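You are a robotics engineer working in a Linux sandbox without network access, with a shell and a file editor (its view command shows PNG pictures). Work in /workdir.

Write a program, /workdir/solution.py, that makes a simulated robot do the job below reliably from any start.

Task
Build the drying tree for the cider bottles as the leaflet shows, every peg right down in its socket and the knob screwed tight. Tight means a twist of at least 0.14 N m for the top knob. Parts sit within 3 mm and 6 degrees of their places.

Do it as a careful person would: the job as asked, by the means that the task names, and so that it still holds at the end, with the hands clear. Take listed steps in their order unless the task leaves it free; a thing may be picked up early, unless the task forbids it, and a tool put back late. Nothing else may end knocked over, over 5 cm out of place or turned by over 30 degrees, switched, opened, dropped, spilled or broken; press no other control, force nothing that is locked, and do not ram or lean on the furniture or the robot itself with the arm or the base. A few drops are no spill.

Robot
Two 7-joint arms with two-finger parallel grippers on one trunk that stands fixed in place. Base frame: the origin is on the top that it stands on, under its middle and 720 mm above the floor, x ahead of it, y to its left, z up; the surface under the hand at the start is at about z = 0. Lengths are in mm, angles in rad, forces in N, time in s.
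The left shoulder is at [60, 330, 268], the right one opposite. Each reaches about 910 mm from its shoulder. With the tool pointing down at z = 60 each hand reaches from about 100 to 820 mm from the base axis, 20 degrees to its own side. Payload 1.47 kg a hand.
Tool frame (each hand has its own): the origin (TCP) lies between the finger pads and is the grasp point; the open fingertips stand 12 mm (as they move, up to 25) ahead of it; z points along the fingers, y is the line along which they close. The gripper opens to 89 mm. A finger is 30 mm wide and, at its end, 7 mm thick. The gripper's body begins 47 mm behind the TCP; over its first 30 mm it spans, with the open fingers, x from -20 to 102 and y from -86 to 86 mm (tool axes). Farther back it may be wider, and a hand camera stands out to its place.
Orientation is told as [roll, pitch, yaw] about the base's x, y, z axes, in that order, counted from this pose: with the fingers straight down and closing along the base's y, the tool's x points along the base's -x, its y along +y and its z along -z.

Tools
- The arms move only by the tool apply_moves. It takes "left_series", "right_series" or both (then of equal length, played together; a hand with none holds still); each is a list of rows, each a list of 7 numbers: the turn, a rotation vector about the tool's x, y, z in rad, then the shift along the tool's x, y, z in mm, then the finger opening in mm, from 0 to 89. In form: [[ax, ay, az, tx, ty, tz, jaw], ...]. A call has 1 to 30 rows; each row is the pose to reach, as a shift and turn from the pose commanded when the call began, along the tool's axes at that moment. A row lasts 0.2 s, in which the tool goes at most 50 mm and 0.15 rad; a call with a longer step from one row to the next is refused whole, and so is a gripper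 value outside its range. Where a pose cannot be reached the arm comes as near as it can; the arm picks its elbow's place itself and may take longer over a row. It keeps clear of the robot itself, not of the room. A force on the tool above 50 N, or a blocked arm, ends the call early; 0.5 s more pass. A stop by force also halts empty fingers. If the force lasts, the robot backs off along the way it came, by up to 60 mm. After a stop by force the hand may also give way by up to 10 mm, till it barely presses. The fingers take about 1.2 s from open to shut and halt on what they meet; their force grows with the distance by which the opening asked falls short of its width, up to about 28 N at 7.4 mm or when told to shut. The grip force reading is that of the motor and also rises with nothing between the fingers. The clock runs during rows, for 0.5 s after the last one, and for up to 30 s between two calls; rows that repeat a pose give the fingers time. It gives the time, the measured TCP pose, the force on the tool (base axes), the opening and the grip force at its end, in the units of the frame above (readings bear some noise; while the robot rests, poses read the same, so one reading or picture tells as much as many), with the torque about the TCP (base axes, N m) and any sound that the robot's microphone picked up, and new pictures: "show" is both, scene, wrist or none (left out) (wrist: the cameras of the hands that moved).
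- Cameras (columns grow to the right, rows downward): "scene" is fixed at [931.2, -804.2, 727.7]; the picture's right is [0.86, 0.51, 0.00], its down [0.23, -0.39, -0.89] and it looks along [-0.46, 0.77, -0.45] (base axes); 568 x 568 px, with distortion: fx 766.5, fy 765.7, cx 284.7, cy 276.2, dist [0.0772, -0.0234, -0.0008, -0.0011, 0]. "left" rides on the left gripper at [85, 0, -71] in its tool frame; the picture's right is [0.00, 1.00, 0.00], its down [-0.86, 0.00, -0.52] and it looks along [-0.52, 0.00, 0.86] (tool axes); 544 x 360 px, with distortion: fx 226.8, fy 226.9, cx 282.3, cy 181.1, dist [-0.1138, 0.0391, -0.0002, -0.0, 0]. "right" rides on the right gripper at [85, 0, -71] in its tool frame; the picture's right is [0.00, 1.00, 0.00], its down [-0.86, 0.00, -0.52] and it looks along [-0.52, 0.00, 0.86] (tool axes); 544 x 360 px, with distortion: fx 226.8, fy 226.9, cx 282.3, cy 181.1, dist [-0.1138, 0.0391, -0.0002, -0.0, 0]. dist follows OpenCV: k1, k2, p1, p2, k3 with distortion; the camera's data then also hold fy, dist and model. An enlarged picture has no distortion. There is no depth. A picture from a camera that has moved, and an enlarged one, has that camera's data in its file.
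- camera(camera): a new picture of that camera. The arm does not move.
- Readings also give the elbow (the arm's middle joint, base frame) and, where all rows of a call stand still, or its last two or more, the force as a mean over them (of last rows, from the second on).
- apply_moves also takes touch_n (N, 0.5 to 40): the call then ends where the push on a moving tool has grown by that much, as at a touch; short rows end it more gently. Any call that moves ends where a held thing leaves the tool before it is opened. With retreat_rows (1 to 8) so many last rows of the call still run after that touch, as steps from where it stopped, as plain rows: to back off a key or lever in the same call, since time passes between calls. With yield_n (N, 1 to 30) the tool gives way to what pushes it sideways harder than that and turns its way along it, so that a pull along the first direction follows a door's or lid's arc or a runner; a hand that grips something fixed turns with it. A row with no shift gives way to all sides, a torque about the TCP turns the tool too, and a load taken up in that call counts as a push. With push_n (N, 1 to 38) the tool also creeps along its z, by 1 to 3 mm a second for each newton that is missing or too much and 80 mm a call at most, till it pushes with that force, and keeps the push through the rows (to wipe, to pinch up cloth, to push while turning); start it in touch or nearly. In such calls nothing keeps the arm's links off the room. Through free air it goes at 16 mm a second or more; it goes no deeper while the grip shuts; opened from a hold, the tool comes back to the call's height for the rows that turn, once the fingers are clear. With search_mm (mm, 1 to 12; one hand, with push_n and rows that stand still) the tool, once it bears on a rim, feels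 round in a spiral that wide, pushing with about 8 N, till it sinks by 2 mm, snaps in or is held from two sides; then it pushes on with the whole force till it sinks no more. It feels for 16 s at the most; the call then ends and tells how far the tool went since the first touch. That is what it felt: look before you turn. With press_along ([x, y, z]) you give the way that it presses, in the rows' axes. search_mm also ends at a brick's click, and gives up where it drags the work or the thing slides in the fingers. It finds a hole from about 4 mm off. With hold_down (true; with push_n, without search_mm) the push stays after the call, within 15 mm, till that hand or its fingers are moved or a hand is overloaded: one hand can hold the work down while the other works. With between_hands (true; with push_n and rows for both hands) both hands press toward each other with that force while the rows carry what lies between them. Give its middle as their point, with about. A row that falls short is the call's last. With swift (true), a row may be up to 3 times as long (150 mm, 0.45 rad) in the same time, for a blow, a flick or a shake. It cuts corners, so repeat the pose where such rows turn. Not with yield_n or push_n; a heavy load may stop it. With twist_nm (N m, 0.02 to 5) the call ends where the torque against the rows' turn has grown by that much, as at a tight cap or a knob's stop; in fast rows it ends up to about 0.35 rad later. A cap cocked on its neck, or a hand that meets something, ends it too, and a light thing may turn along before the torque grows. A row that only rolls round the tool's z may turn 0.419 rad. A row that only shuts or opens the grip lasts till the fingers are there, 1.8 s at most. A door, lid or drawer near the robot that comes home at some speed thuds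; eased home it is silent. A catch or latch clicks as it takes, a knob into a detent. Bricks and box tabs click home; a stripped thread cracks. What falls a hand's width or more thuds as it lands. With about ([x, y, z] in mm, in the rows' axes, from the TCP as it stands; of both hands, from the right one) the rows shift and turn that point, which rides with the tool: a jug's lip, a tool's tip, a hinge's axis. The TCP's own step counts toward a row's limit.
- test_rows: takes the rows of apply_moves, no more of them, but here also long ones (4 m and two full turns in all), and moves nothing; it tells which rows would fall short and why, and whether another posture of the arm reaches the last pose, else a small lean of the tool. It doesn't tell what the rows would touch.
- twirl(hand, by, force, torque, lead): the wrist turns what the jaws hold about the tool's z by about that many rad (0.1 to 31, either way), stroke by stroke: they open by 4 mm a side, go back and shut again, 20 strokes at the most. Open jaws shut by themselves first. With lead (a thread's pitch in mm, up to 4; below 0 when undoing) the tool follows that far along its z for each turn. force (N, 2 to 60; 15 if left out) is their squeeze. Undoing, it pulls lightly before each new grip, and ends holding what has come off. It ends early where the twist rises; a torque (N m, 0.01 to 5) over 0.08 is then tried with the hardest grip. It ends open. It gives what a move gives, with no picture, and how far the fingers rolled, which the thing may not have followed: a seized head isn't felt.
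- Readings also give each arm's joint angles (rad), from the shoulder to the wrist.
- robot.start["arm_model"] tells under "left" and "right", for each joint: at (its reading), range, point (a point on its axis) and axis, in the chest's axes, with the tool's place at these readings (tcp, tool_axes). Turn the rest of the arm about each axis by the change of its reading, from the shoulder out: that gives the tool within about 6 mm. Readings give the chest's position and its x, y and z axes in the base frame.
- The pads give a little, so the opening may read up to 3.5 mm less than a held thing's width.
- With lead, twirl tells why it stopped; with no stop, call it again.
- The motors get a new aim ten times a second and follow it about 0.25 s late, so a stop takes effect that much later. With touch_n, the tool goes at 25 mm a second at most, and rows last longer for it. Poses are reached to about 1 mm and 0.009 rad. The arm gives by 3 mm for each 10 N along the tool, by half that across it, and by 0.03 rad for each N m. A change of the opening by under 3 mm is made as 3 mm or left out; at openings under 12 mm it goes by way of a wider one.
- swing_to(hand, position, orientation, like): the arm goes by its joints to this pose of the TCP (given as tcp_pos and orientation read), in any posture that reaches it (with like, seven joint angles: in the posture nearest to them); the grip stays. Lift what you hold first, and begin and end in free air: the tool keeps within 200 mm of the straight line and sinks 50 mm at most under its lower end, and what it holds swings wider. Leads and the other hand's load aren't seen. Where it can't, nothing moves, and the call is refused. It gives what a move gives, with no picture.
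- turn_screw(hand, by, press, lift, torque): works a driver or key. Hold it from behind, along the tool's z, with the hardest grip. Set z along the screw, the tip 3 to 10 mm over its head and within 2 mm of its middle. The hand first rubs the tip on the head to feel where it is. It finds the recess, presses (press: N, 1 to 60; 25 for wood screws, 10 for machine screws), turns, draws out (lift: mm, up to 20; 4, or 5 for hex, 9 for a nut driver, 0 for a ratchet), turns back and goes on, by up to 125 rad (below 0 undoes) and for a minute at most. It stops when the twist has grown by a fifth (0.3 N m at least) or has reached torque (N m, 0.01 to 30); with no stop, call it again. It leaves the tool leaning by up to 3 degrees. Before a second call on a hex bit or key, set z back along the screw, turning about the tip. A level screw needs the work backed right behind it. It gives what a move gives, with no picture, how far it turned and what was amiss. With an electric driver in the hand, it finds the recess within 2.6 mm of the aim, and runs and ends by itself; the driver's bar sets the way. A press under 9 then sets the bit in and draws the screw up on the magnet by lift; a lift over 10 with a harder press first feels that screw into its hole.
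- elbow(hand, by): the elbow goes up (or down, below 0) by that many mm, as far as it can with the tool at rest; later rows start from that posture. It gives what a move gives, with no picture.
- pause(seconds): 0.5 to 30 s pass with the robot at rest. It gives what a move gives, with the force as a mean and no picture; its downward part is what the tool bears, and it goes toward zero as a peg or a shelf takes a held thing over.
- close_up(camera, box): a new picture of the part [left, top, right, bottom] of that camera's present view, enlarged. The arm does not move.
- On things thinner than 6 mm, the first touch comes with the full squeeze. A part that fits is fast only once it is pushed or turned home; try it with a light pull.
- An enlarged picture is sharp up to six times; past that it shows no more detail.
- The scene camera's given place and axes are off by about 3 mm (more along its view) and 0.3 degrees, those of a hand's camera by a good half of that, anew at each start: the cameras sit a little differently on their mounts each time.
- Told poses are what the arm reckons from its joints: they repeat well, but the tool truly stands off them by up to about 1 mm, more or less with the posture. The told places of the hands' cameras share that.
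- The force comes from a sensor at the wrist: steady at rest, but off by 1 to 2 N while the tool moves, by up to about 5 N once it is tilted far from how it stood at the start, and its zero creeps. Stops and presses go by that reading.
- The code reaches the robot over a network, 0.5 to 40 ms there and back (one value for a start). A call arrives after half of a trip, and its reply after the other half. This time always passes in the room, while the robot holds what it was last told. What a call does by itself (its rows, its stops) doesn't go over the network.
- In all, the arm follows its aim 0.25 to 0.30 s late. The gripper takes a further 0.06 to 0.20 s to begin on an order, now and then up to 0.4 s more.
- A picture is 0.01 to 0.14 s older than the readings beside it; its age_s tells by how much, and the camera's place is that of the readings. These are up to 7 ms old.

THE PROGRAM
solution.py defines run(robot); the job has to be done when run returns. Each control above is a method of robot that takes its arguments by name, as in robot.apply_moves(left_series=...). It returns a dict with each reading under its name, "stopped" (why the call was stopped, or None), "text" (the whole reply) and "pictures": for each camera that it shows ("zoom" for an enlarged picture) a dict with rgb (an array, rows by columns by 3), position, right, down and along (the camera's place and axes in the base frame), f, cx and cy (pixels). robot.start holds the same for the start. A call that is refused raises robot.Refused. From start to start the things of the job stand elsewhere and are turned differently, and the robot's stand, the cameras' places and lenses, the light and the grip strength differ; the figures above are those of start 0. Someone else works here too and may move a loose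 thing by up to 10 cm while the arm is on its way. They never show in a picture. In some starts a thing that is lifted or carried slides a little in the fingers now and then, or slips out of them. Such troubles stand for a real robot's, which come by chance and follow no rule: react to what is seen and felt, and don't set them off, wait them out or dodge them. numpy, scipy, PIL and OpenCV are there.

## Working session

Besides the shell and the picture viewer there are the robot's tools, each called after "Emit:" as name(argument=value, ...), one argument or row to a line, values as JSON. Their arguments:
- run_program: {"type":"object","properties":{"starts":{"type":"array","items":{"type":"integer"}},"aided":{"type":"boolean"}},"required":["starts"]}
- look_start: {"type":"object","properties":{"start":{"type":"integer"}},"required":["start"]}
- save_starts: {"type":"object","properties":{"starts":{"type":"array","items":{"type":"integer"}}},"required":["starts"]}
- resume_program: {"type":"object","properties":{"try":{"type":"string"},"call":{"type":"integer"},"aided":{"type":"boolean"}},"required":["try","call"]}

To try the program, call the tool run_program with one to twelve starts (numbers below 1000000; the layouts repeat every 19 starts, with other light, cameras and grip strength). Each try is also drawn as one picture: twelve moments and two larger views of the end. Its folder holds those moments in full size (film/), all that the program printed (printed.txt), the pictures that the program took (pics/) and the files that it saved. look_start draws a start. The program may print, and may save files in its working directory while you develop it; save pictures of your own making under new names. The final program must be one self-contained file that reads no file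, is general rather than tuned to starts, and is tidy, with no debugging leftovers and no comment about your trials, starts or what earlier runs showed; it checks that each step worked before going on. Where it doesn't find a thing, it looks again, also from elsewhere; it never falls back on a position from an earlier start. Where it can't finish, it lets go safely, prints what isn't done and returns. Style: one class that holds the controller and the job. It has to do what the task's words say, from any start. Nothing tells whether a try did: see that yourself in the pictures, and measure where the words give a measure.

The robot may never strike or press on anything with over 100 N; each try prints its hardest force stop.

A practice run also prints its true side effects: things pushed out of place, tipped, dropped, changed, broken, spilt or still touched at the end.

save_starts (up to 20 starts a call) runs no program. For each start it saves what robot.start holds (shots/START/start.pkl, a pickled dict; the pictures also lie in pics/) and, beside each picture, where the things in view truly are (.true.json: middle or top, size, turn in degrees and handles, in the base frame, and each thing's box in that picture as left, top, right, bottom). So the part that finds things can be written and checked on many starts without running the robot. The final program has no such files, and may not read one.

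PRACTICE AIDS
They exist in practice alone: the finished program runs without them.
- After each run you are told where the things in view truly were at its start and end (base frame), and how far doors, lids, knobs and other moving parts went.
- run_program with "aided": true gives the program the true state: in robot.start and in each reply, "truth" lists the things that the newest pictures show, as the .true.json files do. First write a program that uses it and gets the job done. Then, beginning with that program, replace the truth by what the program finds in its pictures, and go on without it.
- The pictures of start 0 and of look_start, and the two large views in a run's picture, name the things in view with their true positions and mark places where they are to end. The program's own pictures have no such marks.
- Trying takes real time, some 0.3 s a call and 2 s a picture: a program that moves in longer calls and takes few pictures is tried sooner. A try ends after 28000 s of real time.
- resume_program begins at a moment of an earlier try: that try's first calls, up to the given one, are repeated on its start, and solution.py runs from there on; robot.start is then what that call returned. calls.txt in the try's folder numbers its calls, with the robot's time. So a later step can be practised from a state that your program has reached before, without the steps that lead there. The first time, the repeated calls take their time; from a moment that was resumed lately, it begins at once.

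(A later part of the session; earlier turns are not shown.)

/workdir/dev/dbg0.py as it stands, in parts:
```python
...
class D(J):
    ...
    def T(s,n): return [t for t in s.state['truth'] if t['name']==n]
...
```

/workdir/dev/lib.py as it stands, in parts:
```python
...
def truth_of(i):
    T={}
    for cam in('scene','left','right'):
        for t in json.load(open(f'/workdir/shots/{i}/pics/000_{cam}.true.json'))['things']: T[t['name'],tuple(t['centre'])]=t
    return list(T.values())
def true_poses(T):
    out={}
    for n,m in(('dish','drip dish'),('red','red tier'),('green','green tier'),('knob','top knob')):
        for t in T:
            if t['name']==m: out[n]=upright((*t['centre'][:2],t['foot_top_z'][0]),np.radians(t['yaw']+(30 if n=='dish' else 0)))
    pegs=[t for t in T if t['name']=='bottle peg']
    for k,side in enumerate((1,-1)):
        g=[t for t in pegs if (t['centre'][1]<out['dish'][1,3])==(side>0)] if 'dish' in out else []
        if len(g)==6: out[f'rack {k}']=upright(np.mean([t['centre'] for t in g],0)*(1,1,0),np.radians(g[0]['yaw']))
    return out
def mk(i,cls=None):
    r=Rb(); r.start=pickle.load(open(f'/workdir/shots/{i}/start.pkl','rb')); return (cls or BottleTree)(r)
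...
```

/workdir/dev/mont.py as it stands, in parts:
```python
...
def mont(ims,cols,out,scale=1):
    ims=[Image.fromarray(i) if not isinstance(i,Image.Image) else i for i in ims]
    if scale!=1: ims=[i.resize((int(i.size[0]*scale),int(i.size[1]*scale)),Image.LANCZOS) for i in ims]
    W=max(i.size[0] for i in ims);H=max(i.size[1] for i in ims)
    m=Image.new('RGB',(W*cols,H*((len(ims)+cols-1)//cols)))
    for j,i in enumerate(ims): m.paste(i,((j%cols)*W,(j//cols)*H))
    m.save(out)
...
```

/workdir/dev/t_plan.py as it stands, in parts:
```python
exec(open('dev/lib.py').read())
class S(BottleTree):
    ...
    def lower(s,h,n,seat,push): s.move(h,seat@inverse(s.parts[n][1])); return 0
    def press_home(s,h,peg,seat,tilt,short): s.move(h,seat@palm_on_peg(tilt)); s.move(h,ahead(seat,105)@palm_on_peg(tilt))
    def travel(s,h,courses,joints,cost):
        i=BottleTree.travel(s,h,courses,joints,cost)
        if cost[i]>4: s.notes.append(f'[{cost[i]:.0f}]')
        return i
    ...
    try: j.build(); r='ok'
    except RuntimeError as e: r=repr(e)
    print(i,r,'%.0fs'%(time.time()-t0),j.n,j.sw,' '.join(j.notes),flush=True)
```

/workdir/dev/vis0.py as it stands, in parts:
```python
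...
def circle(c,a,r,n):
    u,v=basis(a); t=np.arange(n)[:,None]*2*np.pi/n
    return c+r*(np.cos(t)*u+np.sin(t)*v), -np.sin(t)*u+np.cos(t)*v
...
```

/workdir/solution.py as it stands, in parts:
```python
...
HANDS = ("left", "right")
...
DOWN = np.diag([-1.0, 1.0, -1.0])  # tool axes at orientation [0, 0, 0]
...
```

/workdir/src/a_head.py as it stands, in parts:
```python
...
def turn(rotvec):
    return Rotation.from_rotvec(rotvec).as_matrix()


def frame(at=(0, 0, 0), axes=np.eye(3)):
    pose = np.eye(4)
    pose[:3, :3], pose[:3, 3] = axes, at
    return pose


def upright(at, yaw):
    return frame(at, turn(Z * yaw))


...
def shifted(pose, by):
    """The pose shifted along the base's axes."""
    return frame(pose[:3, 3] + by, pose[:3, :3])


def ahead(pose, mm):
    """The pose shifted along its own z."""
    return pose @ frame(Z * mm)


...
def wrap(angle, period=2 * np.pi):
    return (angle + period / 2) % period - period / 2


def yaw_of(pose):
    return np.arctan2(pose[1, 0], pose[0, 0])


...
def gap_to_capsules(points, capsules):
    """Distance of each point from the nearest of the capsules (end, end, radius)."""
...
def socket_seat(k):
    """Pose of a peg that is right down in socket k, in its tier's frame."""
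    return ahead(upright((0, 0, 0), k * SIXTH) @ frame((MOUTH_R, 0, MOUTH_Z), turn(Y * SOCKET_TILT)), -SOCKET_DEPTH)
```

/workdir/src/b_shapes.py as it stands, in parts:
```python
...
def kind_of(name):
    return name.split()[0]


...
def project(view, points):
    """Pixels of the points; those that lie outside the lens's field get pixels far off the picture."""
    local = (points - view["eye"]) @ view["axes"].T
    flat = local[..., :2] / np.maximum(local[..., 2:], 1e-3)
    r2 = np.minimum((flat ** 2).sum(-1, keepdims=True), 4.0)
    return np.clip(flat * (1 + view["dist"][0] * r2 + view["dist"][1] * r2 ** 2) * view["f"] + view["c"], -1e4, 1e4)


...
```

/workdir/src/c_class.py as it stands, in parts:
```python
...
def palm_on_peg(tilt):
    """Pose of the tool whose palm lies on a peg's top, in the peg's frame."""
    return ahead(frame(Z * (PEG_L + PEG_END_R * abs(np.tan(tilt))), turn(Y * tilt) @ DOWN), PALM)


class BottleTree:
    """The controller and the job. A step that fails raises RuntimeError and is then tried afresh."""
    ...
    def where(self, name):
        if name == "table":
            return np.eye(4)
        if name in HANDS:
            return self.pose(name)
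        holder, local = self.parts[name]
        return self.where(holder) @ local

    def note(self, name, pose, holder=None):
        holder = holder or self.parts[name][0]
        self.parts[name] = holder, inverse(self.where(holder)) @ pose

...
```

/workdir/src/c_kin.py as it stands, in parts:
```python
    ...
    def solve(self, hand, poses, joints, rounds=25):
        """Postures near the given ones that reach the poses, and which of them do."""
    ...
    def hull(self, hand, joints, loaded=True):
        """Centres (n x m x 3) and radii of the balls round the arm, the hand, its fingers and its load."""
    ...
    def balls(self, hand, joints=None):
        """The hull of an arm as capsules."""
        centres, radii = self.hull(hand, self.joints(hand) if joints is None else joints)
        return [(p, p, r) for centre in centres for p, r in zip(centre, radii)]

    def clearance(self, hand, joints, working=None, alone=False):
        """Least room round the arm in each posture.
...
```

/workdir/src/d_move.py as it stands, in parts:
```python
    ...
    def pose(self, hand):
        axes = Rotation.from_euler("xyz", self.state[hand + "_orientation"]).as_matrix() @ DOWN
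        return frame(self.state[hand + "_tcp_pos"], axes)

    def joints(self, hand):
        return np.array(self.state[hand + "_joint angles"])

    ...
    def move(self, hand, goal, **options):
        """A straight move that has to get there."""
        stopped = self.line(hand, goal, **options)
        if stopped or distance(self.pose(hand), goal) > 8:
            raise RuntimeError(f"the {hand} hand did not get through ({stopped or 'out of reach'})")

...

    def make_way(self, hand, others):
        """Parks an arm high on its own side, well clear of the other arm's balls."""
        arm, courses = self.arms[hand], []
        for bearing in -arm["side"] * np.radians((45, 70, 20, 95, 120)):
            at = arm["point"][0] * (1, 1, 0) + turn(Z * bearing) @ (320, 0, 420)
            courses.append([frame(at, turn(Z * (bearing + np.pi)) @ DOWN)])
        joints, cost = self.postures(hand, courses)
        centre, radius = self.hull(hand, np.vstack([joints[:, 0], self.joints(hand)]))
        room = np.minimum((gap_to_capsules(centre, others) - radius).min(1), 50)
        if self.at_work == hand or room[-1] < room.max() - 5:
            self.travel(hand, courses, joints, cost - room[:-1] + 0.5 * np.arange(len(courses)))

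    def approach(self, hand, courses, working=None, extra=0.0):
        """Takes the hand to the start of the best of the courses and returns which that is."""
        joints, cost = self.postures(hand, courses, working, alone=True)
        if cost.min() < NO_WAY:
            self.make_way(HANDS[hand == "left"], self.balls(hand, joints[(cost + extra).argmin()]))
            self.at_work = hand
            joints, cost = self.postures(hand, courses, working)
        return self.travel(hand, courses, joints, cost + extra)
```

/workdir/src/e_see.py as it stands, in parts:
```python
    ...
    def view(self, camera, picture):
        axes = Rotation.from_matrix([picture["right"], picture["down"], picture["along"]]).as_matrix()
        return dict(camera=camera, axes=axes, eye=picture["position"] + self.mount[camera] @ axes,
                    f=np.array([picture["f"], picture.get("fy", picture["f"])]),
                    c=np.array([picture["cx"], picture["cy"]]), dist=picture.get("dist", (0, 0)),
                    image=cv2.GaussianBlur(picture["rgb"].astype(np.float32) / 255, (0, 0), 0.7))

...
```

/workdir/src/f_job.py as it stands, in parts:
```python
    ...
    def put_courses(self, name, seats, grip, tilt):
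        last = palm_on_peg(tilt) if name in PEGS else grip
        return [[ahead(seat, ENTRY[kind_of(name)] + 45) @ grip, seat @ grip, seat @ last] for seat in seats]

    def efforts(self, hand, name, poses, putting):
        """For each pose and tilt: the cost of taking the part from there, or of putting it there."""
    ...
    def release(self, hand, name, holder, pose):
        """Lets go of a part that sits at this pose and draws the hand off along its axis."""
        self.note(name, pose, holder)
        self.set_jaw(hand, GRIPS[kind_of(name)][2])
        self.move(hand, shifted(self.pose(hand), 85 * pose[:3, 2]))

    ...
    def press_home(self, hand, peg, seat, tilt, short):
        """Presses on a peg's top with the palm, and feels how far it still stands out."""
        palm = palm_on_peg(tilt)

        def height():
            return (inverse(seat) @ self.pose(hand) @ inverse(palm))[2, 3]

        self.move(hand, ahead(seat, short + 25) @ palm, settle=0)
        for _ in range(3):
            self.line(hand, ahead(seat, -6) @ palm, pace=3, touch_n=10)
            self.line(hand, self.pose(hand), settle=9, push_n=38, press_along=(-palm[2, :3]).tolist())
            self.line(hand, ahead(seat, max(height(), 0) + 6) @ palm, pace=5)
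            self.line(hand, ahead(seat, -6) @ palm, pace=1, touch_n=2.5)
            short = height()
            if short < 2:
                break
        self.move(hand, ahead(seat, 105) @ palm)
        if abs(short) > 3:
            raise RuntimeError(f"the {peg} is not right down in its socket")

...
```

```bash
cd /workdir; python3 - <<'E'
s=open('dev/lib.py').read()
a=s.index("    for k,side in enumerate"); b=s.index("    return out")
s=s[:a]+'''    if len(pegs)==12:
        pegs.sort(key=lambda t:t['centre'][0]+2*t['centre'][1])
        for k in(0,1):
            g=pegs[6*k:6*k+6]; out[f'rack {k}']=upright(np.mean([t['centre'] for t in g],0)*(1,1,0),np.radians(g[0]['yaw']))
'''+s[b:]
open('dev/lib.py','w').write(s)
s=open('dev/t_plan.py').read()
s=s.replace("    except RuntimeError as e: r=repr(e)","""    except RuntimeError as e:
        import traceback; r=repr(e)+str([(f.name,f.lineno) for f in traceback.extract_tb(e.__traceback__)][1:])+str([j.joints(h) for h in HANDS])""")
s=s.replace("        i=BottleTree.travel(s,h,courses,joints,cost)\n","""        try: i=BottleTree.travel(s,h,courses,joints,cost)
        except RuntimeError:
            k=cost.argmin(); print('travel',h,np.sort(cost)[:5],joints[k],courses[k][0][:3,3],s.clearance(h,np.vstack([s.joints(h),joints[k]]))); raise
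""")
open('dev/t_plan.py','w').write(s)
E
export OMP_NUM_THREADS=1; (timeout 560 python3 dev/t_plan.py 0 3 8 > tmp/o1 2>&1 &  timeout 560 python3 dev/t_plan.py 10 14 15 > tmp/o2 2>&1; wait); cat tmp/o1 tmp/o2; cat src/{a_head,b_shapes,c_class,c_kin,d_move,e_see,f_job}.py > tmp/all.py
```

```text
travel right [1021.95 1024.07 1028.05 1028.95 1029.01] [[ 1.54  0.98  0.07  0.73 -0.45  2.08  0.2 ]
 [ 1.54  1.07 -0.09  0.73 -0.36  1.97  0.11]
 [ 1.74  0.74 -0.47  1.38 -0.07  1.11  2.59]] [191.01 305.74 217.97] [ 46.03 -64.75 -63.69 -75.04]
0 RuntimeError('the right arm finds no free way')[('build', 1076), ('put_peg', 1006), ('bring', 947), ('approach', 692), ('travel', 25), ('travel', 671)][array([-2.09, -0.48,  0.  ,  1.94,  0.  ,  1.68, -0.  ]), array([ 0.96, -0.19, -0.  ,  2.14,  0.04,  1.48,  0.13])] 7s 58 15 Rred R5 R2/-0.3
3 RuntimeError('the right hand did not get through (out of reach)')[('build', 1081), ('put_peg', 1013), ('press_home', 23), ('move', 609)][array([-0.79, -0.48,  0.  ,  1.94, -0.  ,  1.68,  0.  ]), array([ 0.44,  1.06,  0.31,  0.23,  0.32,  1.9 , -0.42])] 14s 309 83 Lred R5 R2 R0/0.3 L8 L11 L7 Lgreen Lknob/0.3 Lknob L10 L6 L9 R1 R3/0.6
travel right [1007.22 1007.23 1007.23 1007.28 1007.35] [[ 1.5   0.33 -0.02  1.71 -0.57  1.38  0.03]
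 [ 1.44  0.35 -0.05  1.86 -0.62  1.19  0.06]
 [ 1.17  0.38  0.2   1.89 -0.73  1.17 -2.49]] [228.51 162.79 217.97] [ 46.03  -2.69 -19.   -19.  ]
8 RuntimeError('the right arm finds no free way')[('build', 1076), ('put_peg', 1006), ('bring', 947), ('approach', 692), ('travel', 25), ('travel', 671)][array([-0.35, -0.48, -0.  ,  1.94, -0.  ,  1.68, -0.  ]), array([ 1.15, -0.57,  0.  ,  2.49, -0.  ,  1.22,  0.12])] 7s 45 17 Lred R5
10 RuntimeError('the left hand did not get through (out of reach)')[('build', 1081), ('put_peg', 1013), ('press_home', 23), ('move', 609)][array([ 0.67,  0.81,  0.22,  0.61, -0.08,  2.23, -1.32]), array([-0.35, -0.48, -0.  ,  1.94,  0.  ,  1.68, -0.  ])] 12s 228 62 Lred R5 R3 L8 L0 L6 L7 Lgreen Lknob/0.3 Lknob L10/0.3
14 RuntimeError('the right hand did not get through (out of reach)')[('build', 1081), ('put_peg', 1013), ('press_home', 23), ('move', 609)][array([-0.35, -0.48, -0.  ,  1.94, -0.  ,  1.68, -0.  ]), array([ 1.3 ,  0.98, -0.08,  0.3 , -0.21,  2.11, -1.71])] 14s 303 77 Lred R4 R1 L6 L8 L0 L11 Lgreen Lknob/0.3 Lknob L9 L7 L10/0.3 R3 R5/0.3
15 RuntimeError('the left hand did not get through (out of reach)')[('build', 1081), ('put_peg', 1013), ('press_home', 23), ('move', 609)][array([ 0.15,  0.95,  0.48,  0.47,  0.15,  2.42, -1.56]), array([-0.79, -0.48,  0.  ,  1.94, -0.  ,  1.68, -0.  ])] 14s 273 62 Lred R4 R2 L1 L7 L9 L0 Lgreen Lknob/0.3 Lknob L10 L11 L8 L3/0.3
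```

```bash
cd /workdir; cat > dev/ov.py <<'E'
exec(open('dev/lib.py').read())
ims=[]
for i in (9,11,4,13,0,8):
    j=mk(i); v=j.view('scene',j.state['pictures']['scene']); im=cv2.resize(j.state['pictures']['scene']['rgb'],None,fx=1.2,fy=1.2)
    for h,col in(('left',(255,0,0)),('right',(0,0,255))):
        c,r=j.hull(h,j.joints(h))
        for p,rr in list(zip(c[0],r))[:21]:
            z=(p-v['eye'])@v['axes'][2]; cv2.circle(im,tuple(int(x*1.2) for x in project(v,p)),int(rr*v['f'][0]/z*1.2),col,1)
    print(i,j.joints('left'),j.joints('right'))
    ims.append(im[:480])
mont(ims,3,'tmp/a.png',0.95)
E
python3 dev/ov.py
```

```text
9 [ 1.32 -0.94 -0.68  2.17 -0.54  1.75 -2.38] [ 0.66 -0.12  0.07  1.93  0.01  1.33 -2.41]
11 [-1.26 -0.36  0.83  2.15  0.27  1.25  2.59] [ 0.43  0.4   0.3   1.43 -0.12  1.33 -2.41]
4 [-0.95 -0.53  0.27  2.14  0.13  1.51  2.41] [ 0.72  0.29  0.08  1.54 -0.02  1.31 -2.34]
13 [-1.56 -0.27  0.01  2.1   0.    1.31  1.59] [ 0.72  0.3   0.08  1.55 -0.02  1.29 -2.34]
0 [-0.96 -0.49  0.27  2.12  0.13  1.5   2.41] [ 0.77  0.06  0.07  1.8  -0.01  1.28 -2.29]
8 [-0.9  -0.47  0.57  2.27  0.26  1.28  2.68] [ 0.49 -0.02  0.07  1.98  0.    1.18 -2.58]
```

View /workdir/tmp/a.png

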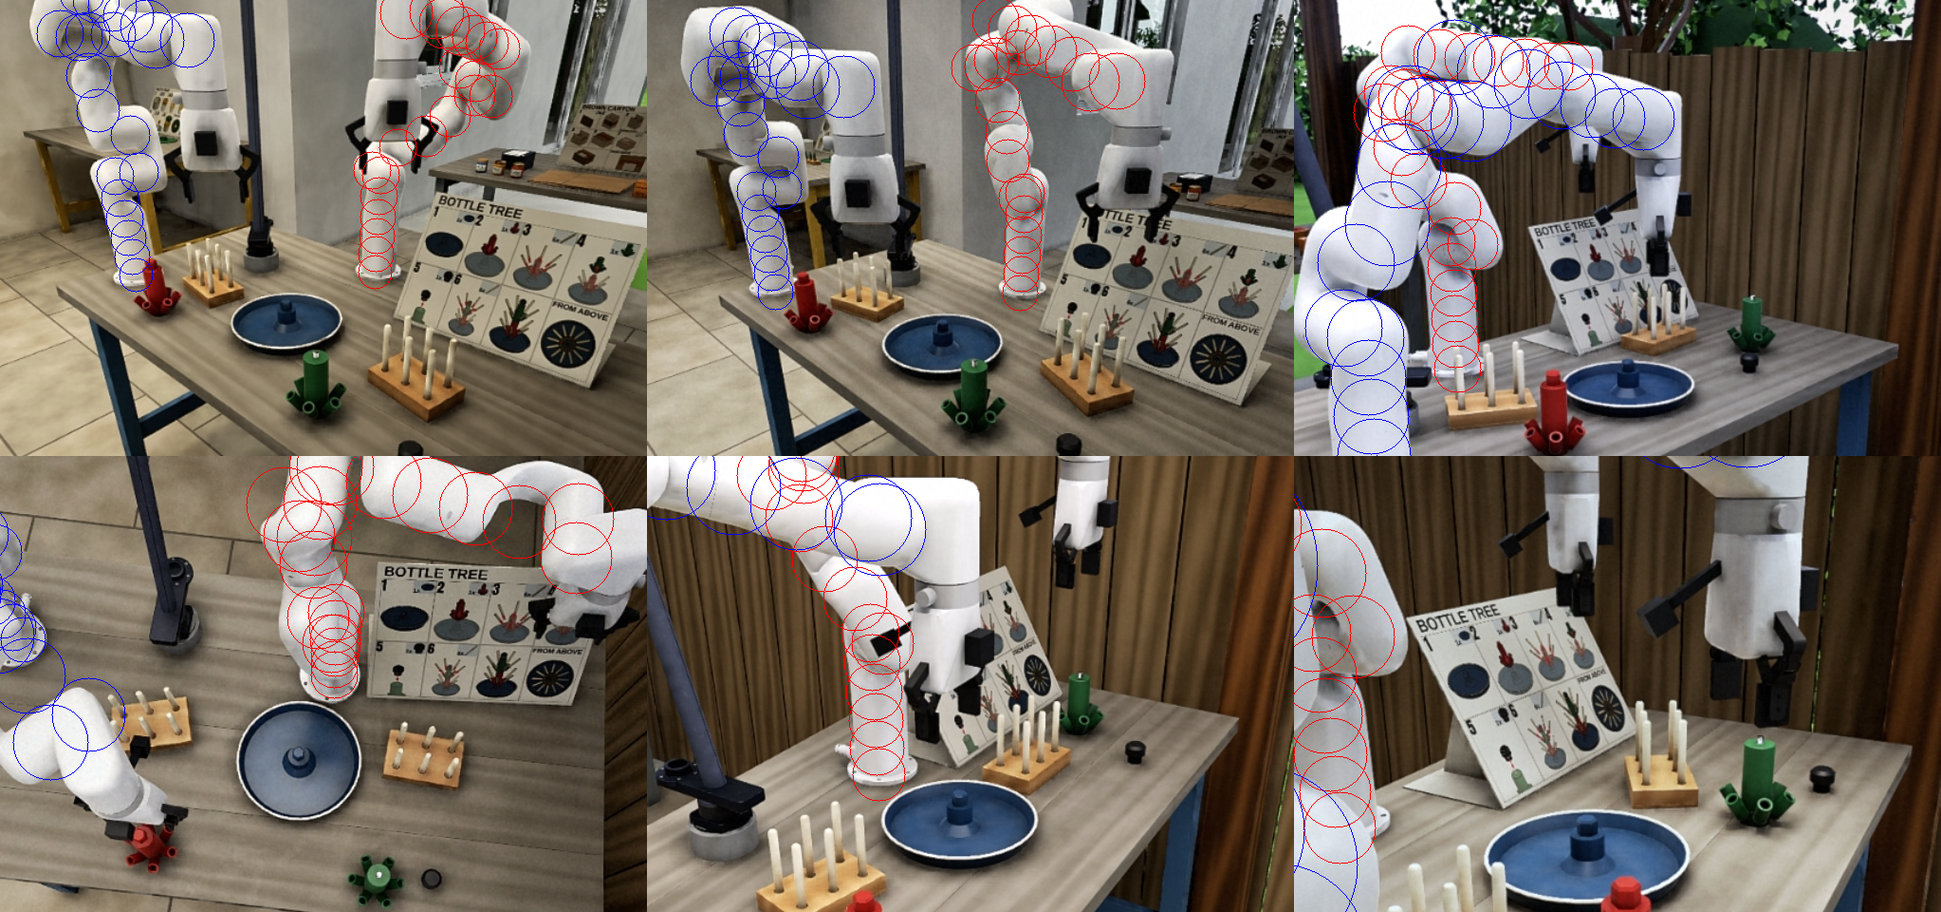

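```bash
cd /workdir; python3 - <<'E'
s=open('src/d_move.py').read()
a=s.index("    def make_way("); b=s.index("    def approach(")
s=s[:a]+'''    def make_way(self, hand, others):
        """Parks an arm high on its own side, with its shoulder turned clear of the other arm's balls."""
        arm, swivels = self.arms[hand], np.array([0, -1, 1, -2, 2, 2.6, -2.6])
        bearing = -arm["side"] * np.pi / 4
        at = arm["point"][0] * (1, 1, 0) + turn(Z * bearing) @ (340, 0, 420)
        courses = np.tile(frame(at, turn(Z * (bearing + np.pi)) @ DOWN), (len(swivels), 1, 1, 1))
        joints = np.tile([0, -0.3, 0, 1.9, 0, 1.6, 0], (len(swivels), 1))
        joints[:, 0], joints[:, 2] = arm["side"] * bearing + swivels, -swivels
        joints, reached = self.solve(hand, courses[:, 0], joints)
        centre, radius = self.hull(hand, np.vstack([joints, self.joints(hand)]))
        room = np.minimum((gap_to_capsules(centre, others) - radius).min(1), 45)
        if self.at_work == hand or room[-1] < room.max() - 5:
            cost = 2 * abs(swivels) - room[:-1] + 2 * NO_WAY * (~reached | (self.clearance(hand, joints) < 20))
            self.travel(hand, courses, joints[:, None], cost)

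'''+s[b:]
open('src/d_move.py','w').write(s)
s=open('src/f_job.py').read()
s=s.replace('''        last = palm_on_peg(tilt) if name in PEGS else grip
        return [[ahead(seat, ENTRY[kind_of(name)] + 45) @ grip, seat @ grip, seat @ last] for seat in seats]''','''        last = palm_on_peg(tilt) if name in PEGS else grip
        return [[ahead(seat, ENTRY[kind_of(name)] + 35) @ grip, seat @ grip, seat @ last, ahead(seat @ last, -85)]
                for seat in seats]''')
s=s.replace("self.move(hand, ahead(seat, 105) @ palm)","self.move(hand, ahead(seat @ palm, -85))")
s=s.replace("self.move(hand, shifted(self.pose(hand), 85 * pose[:3, 2]))","self.move(hand, ahead(self.pose(hand), -85))")
s=s.replace('"""Lets go of a part that sits at this pose and draws the hand off along its axis."""','"""Lets go of a part that sits at this pose and draws the hand back."""')
open('src/f_job.py','w').write(s)
s=open('dev/t_plan.py').read()
s=s.replace("ahead(seat,105)@palm_on_peg(tilt)","ahead(seat@palm_on_peg(tilt),-85)")
open('dev/t_plan.py','w').write(s)
E
cat > dev/t_cost.py <<'E'
exec(open('dev/lib.py').read())
TILTS=(0,-.3,.3,-.6,.6,-.8,.8,-1,1)
for i in map(int,sys.argv[1:]):
    j=mk(i); P=true_poses(truth_of(i))
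    for n,p in P.items(): j.note(n,p); j.ground[n]=p
    j.parts['red']=('dish',upright(Z*50,0)); red=j.where('red')
    for t,T in(('red',red),('green',red@upright(Z*115,SIXTH/2))):
        if t=='green': j.parts['green']=('red',upright(Z*115,SIXTH/2)); j.parts['knob']=('green',frame(Z*115))
        C=[j.efforts(h,'peg 0',[T@socket_seat(k) for k in range(6)],True) for h in HANDS]
        for k in range(6): print(i,t,int(np.degrees(wrap(yaw_of(T)+k*SIXTH))),*[' '.join('%3.0f'%c if c<1000 else '  -' for c in c_[k])+' |' for c_ in C])
    for p in PEGS: print(p,*[' '.join('%3.0f'%c if c<1000 else '  -' for c in j.efforts(h,p,[j.where(p)],False)[0])+' |' for h in HANDS])
E
export OMP_NUM_THREADS=1; python3 dev/t_cost.py 13 0
```

```text
13 red -59   0   2   2   3   3   4   4   5   5 |   0   2   2   3   3   4   4   6   6 |
13 red 0   0   2   2   3   3   4   4   5   5 |   -   -   2   3   3   4   4   6   6 |
13 red 59   0   2   2   3   3   4   4   5   5 |   -   -   -   -   -   -   -   -   5 |
13 red 120   -   4   6   4   5   4   5   5   6 |   -   -   -   -   -  10   8   -   7 |
13 red -180   -   -   -   -   -  11   -   -   - |   -   -   -   -   -   8   -   -   - |
13 red -120   2   2   2   3   3   4   4   5   5 |   2   2   3   3   4   4   5   6   6 |
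13 green -29   0   2   2   3   3   4   4   5   5 |   0   2   2   3   3   4   5   6   6 |
13 green 30   0   2   2   3   3   4   4   5   5 |   -   -   -   -   -   -   -   6   5 |
13 green 90   0   2   2   3   3   4   4   5   5 |   -   -   -   -   -   -   -   -   - |
13 green 150   -   -   -   4   9   6   7   8  10 |   -   -   -   8   8   -   9   -  10 |
13 green -150   1   2   3   3   3   4   4   5   5 |   0   2   2   4   3   4   4   6   6 |
13 green -90   0   2   2   3   3   4   4   5   5 |   1   2   2   3   3   4   5   5   6 |
peg 0   2   2   3   6   5   9   6   -  10 |   2   2   3   6   5   9   6   -  10 |
peg 1   2   2   3   6   5   9   6   -   - |   2   3   3   6   6   9   9   -   - |
peg 2   2   2   3   6   7   9  10  10  10 |   2   2   3   6   6   9   9  10  10 |
peg 3   2   2   3   6   6   9   9   -   - |   2   3   3   6   6   9   9   -   - |
peg 4   2   2   3   5   5   6   6   7   8 |   2   2   3   4   5   5   6   6   7 |
peg 5   2   2   3   6   6   9  10   -   - |   2   2   3   4   5   8   6  10  11 |
peg 6   4   3   4   5   5   6   6   6   8 |   -   -   -   -   -   -   -   -   - |
peg 7   5   4   5   6   7   9  10   -   - |   -   -   -   -   -   -   -   -   - |
peg 8   3   2   4   6   7   9  10  10  11 |   -   -   -   -   -   -   -   -   - |
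peg 9   3   3   3   6   6   9  10   -   - |   -   -   -   -   -   -   -   -   - |
peg 10   2   2   3   6   6   9   7  10   7 |   -   -   -   -   -   -   -   -   - |
peg 11   2   2   3   6   5   9   7   -   - |   -   -   -   -   -   -   -   -   - |
0 red -160   -   3   3   4   4   4   5   5   5 |   0   2   2   5   3   6   4   6   6 |
0 red -100   0   2   2   3   3   4   4   5   5 |   3   2   3   3   5   4   6   5   6 |
0 red -40   0   2   2   3   3   4   4   5   5 |   0   2   2   4   3   5   4   6   6 |
0 red 19   0   2   2   3   3   4   4   5   5 |   -   -   -   4   3   4   4   6   5 |
0 red 79   1   2   2   3   3   4   4   5   5 |   -   -   -   -   -   8   4   -   5 |
0 red 139   -   -   -   7   -   6   9   6   9 |   -   4   -   5   5   8   6   8   6 |
0 green -130   0   2   2   3   3   4   4   5   5 |   1   2   2   3   3   4   5   5   6 |
0 green -70   0   2   2   3   3   4   4   5   5 |   0   2   2   3   3   4   5   6   6 |
0 green -10   0   2   2   3   3   4   4   5   5 |   -   2   2   4   3   5   4   6   6 |
0 green 49   0   2   2   3   3   4   4   5   5 |   -   -   -   -   -   -   -   -   7 |
0 green 109   1   2   2   3   3   4   4   5   5 |   -   -   -   -   -   5   4   6   5 |
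0 green 169   5   3   4   4   4   4   5   5   6 |   0   2   2   4   3   5   5   8   7 |
peg 0   2   2   3   4   5   5   7   6   7 |   2   2   3   5   5   6   6   7   8 |
peg 1   2   2   3   6   5   9   6   -   - |   3   3   3   6   7   9  10   -   - |
peg 2   2   2   3   6   6   9   9  10  10 |   2   2   3   6   7   9  10  10  10 |
peg 3   2   3   3   6   6   9   9   -   - |   2   2   3   6   7   9   9   -   - |
peg 4   2   2   3   4   5   6   6   7   7 |   2   2   3   4   5   5   6   6   7 |
peg 5   2   3   3   6   6   9   9   -   - |   2   2   3   4   5   5   6   6   7 |
peg 6   3   3   3   4   5   5   7   6   8 |   -   -   -   6   6   -   -   -   - |
peg 7   4   4   4   6   7   9  10   -   - |   -   -   -   8   6  12  11   -   - |
peg 8   3   2   3   6   6   9   9  10  11 |   -   -   -   -   -   -   -   -   - |
peg 9   4   4   4   6   7   9  10   -   - |   -   -   -   6   6  11  10   -   - |
peg 10   2   2   3   4   6   5   7   6   7 |   -   -   -   -   -   -   -   -   - |
peg 11   3   2   3   4   5   6   6   7   8 |   -   -   -   -   -   -   -   -   - |
```

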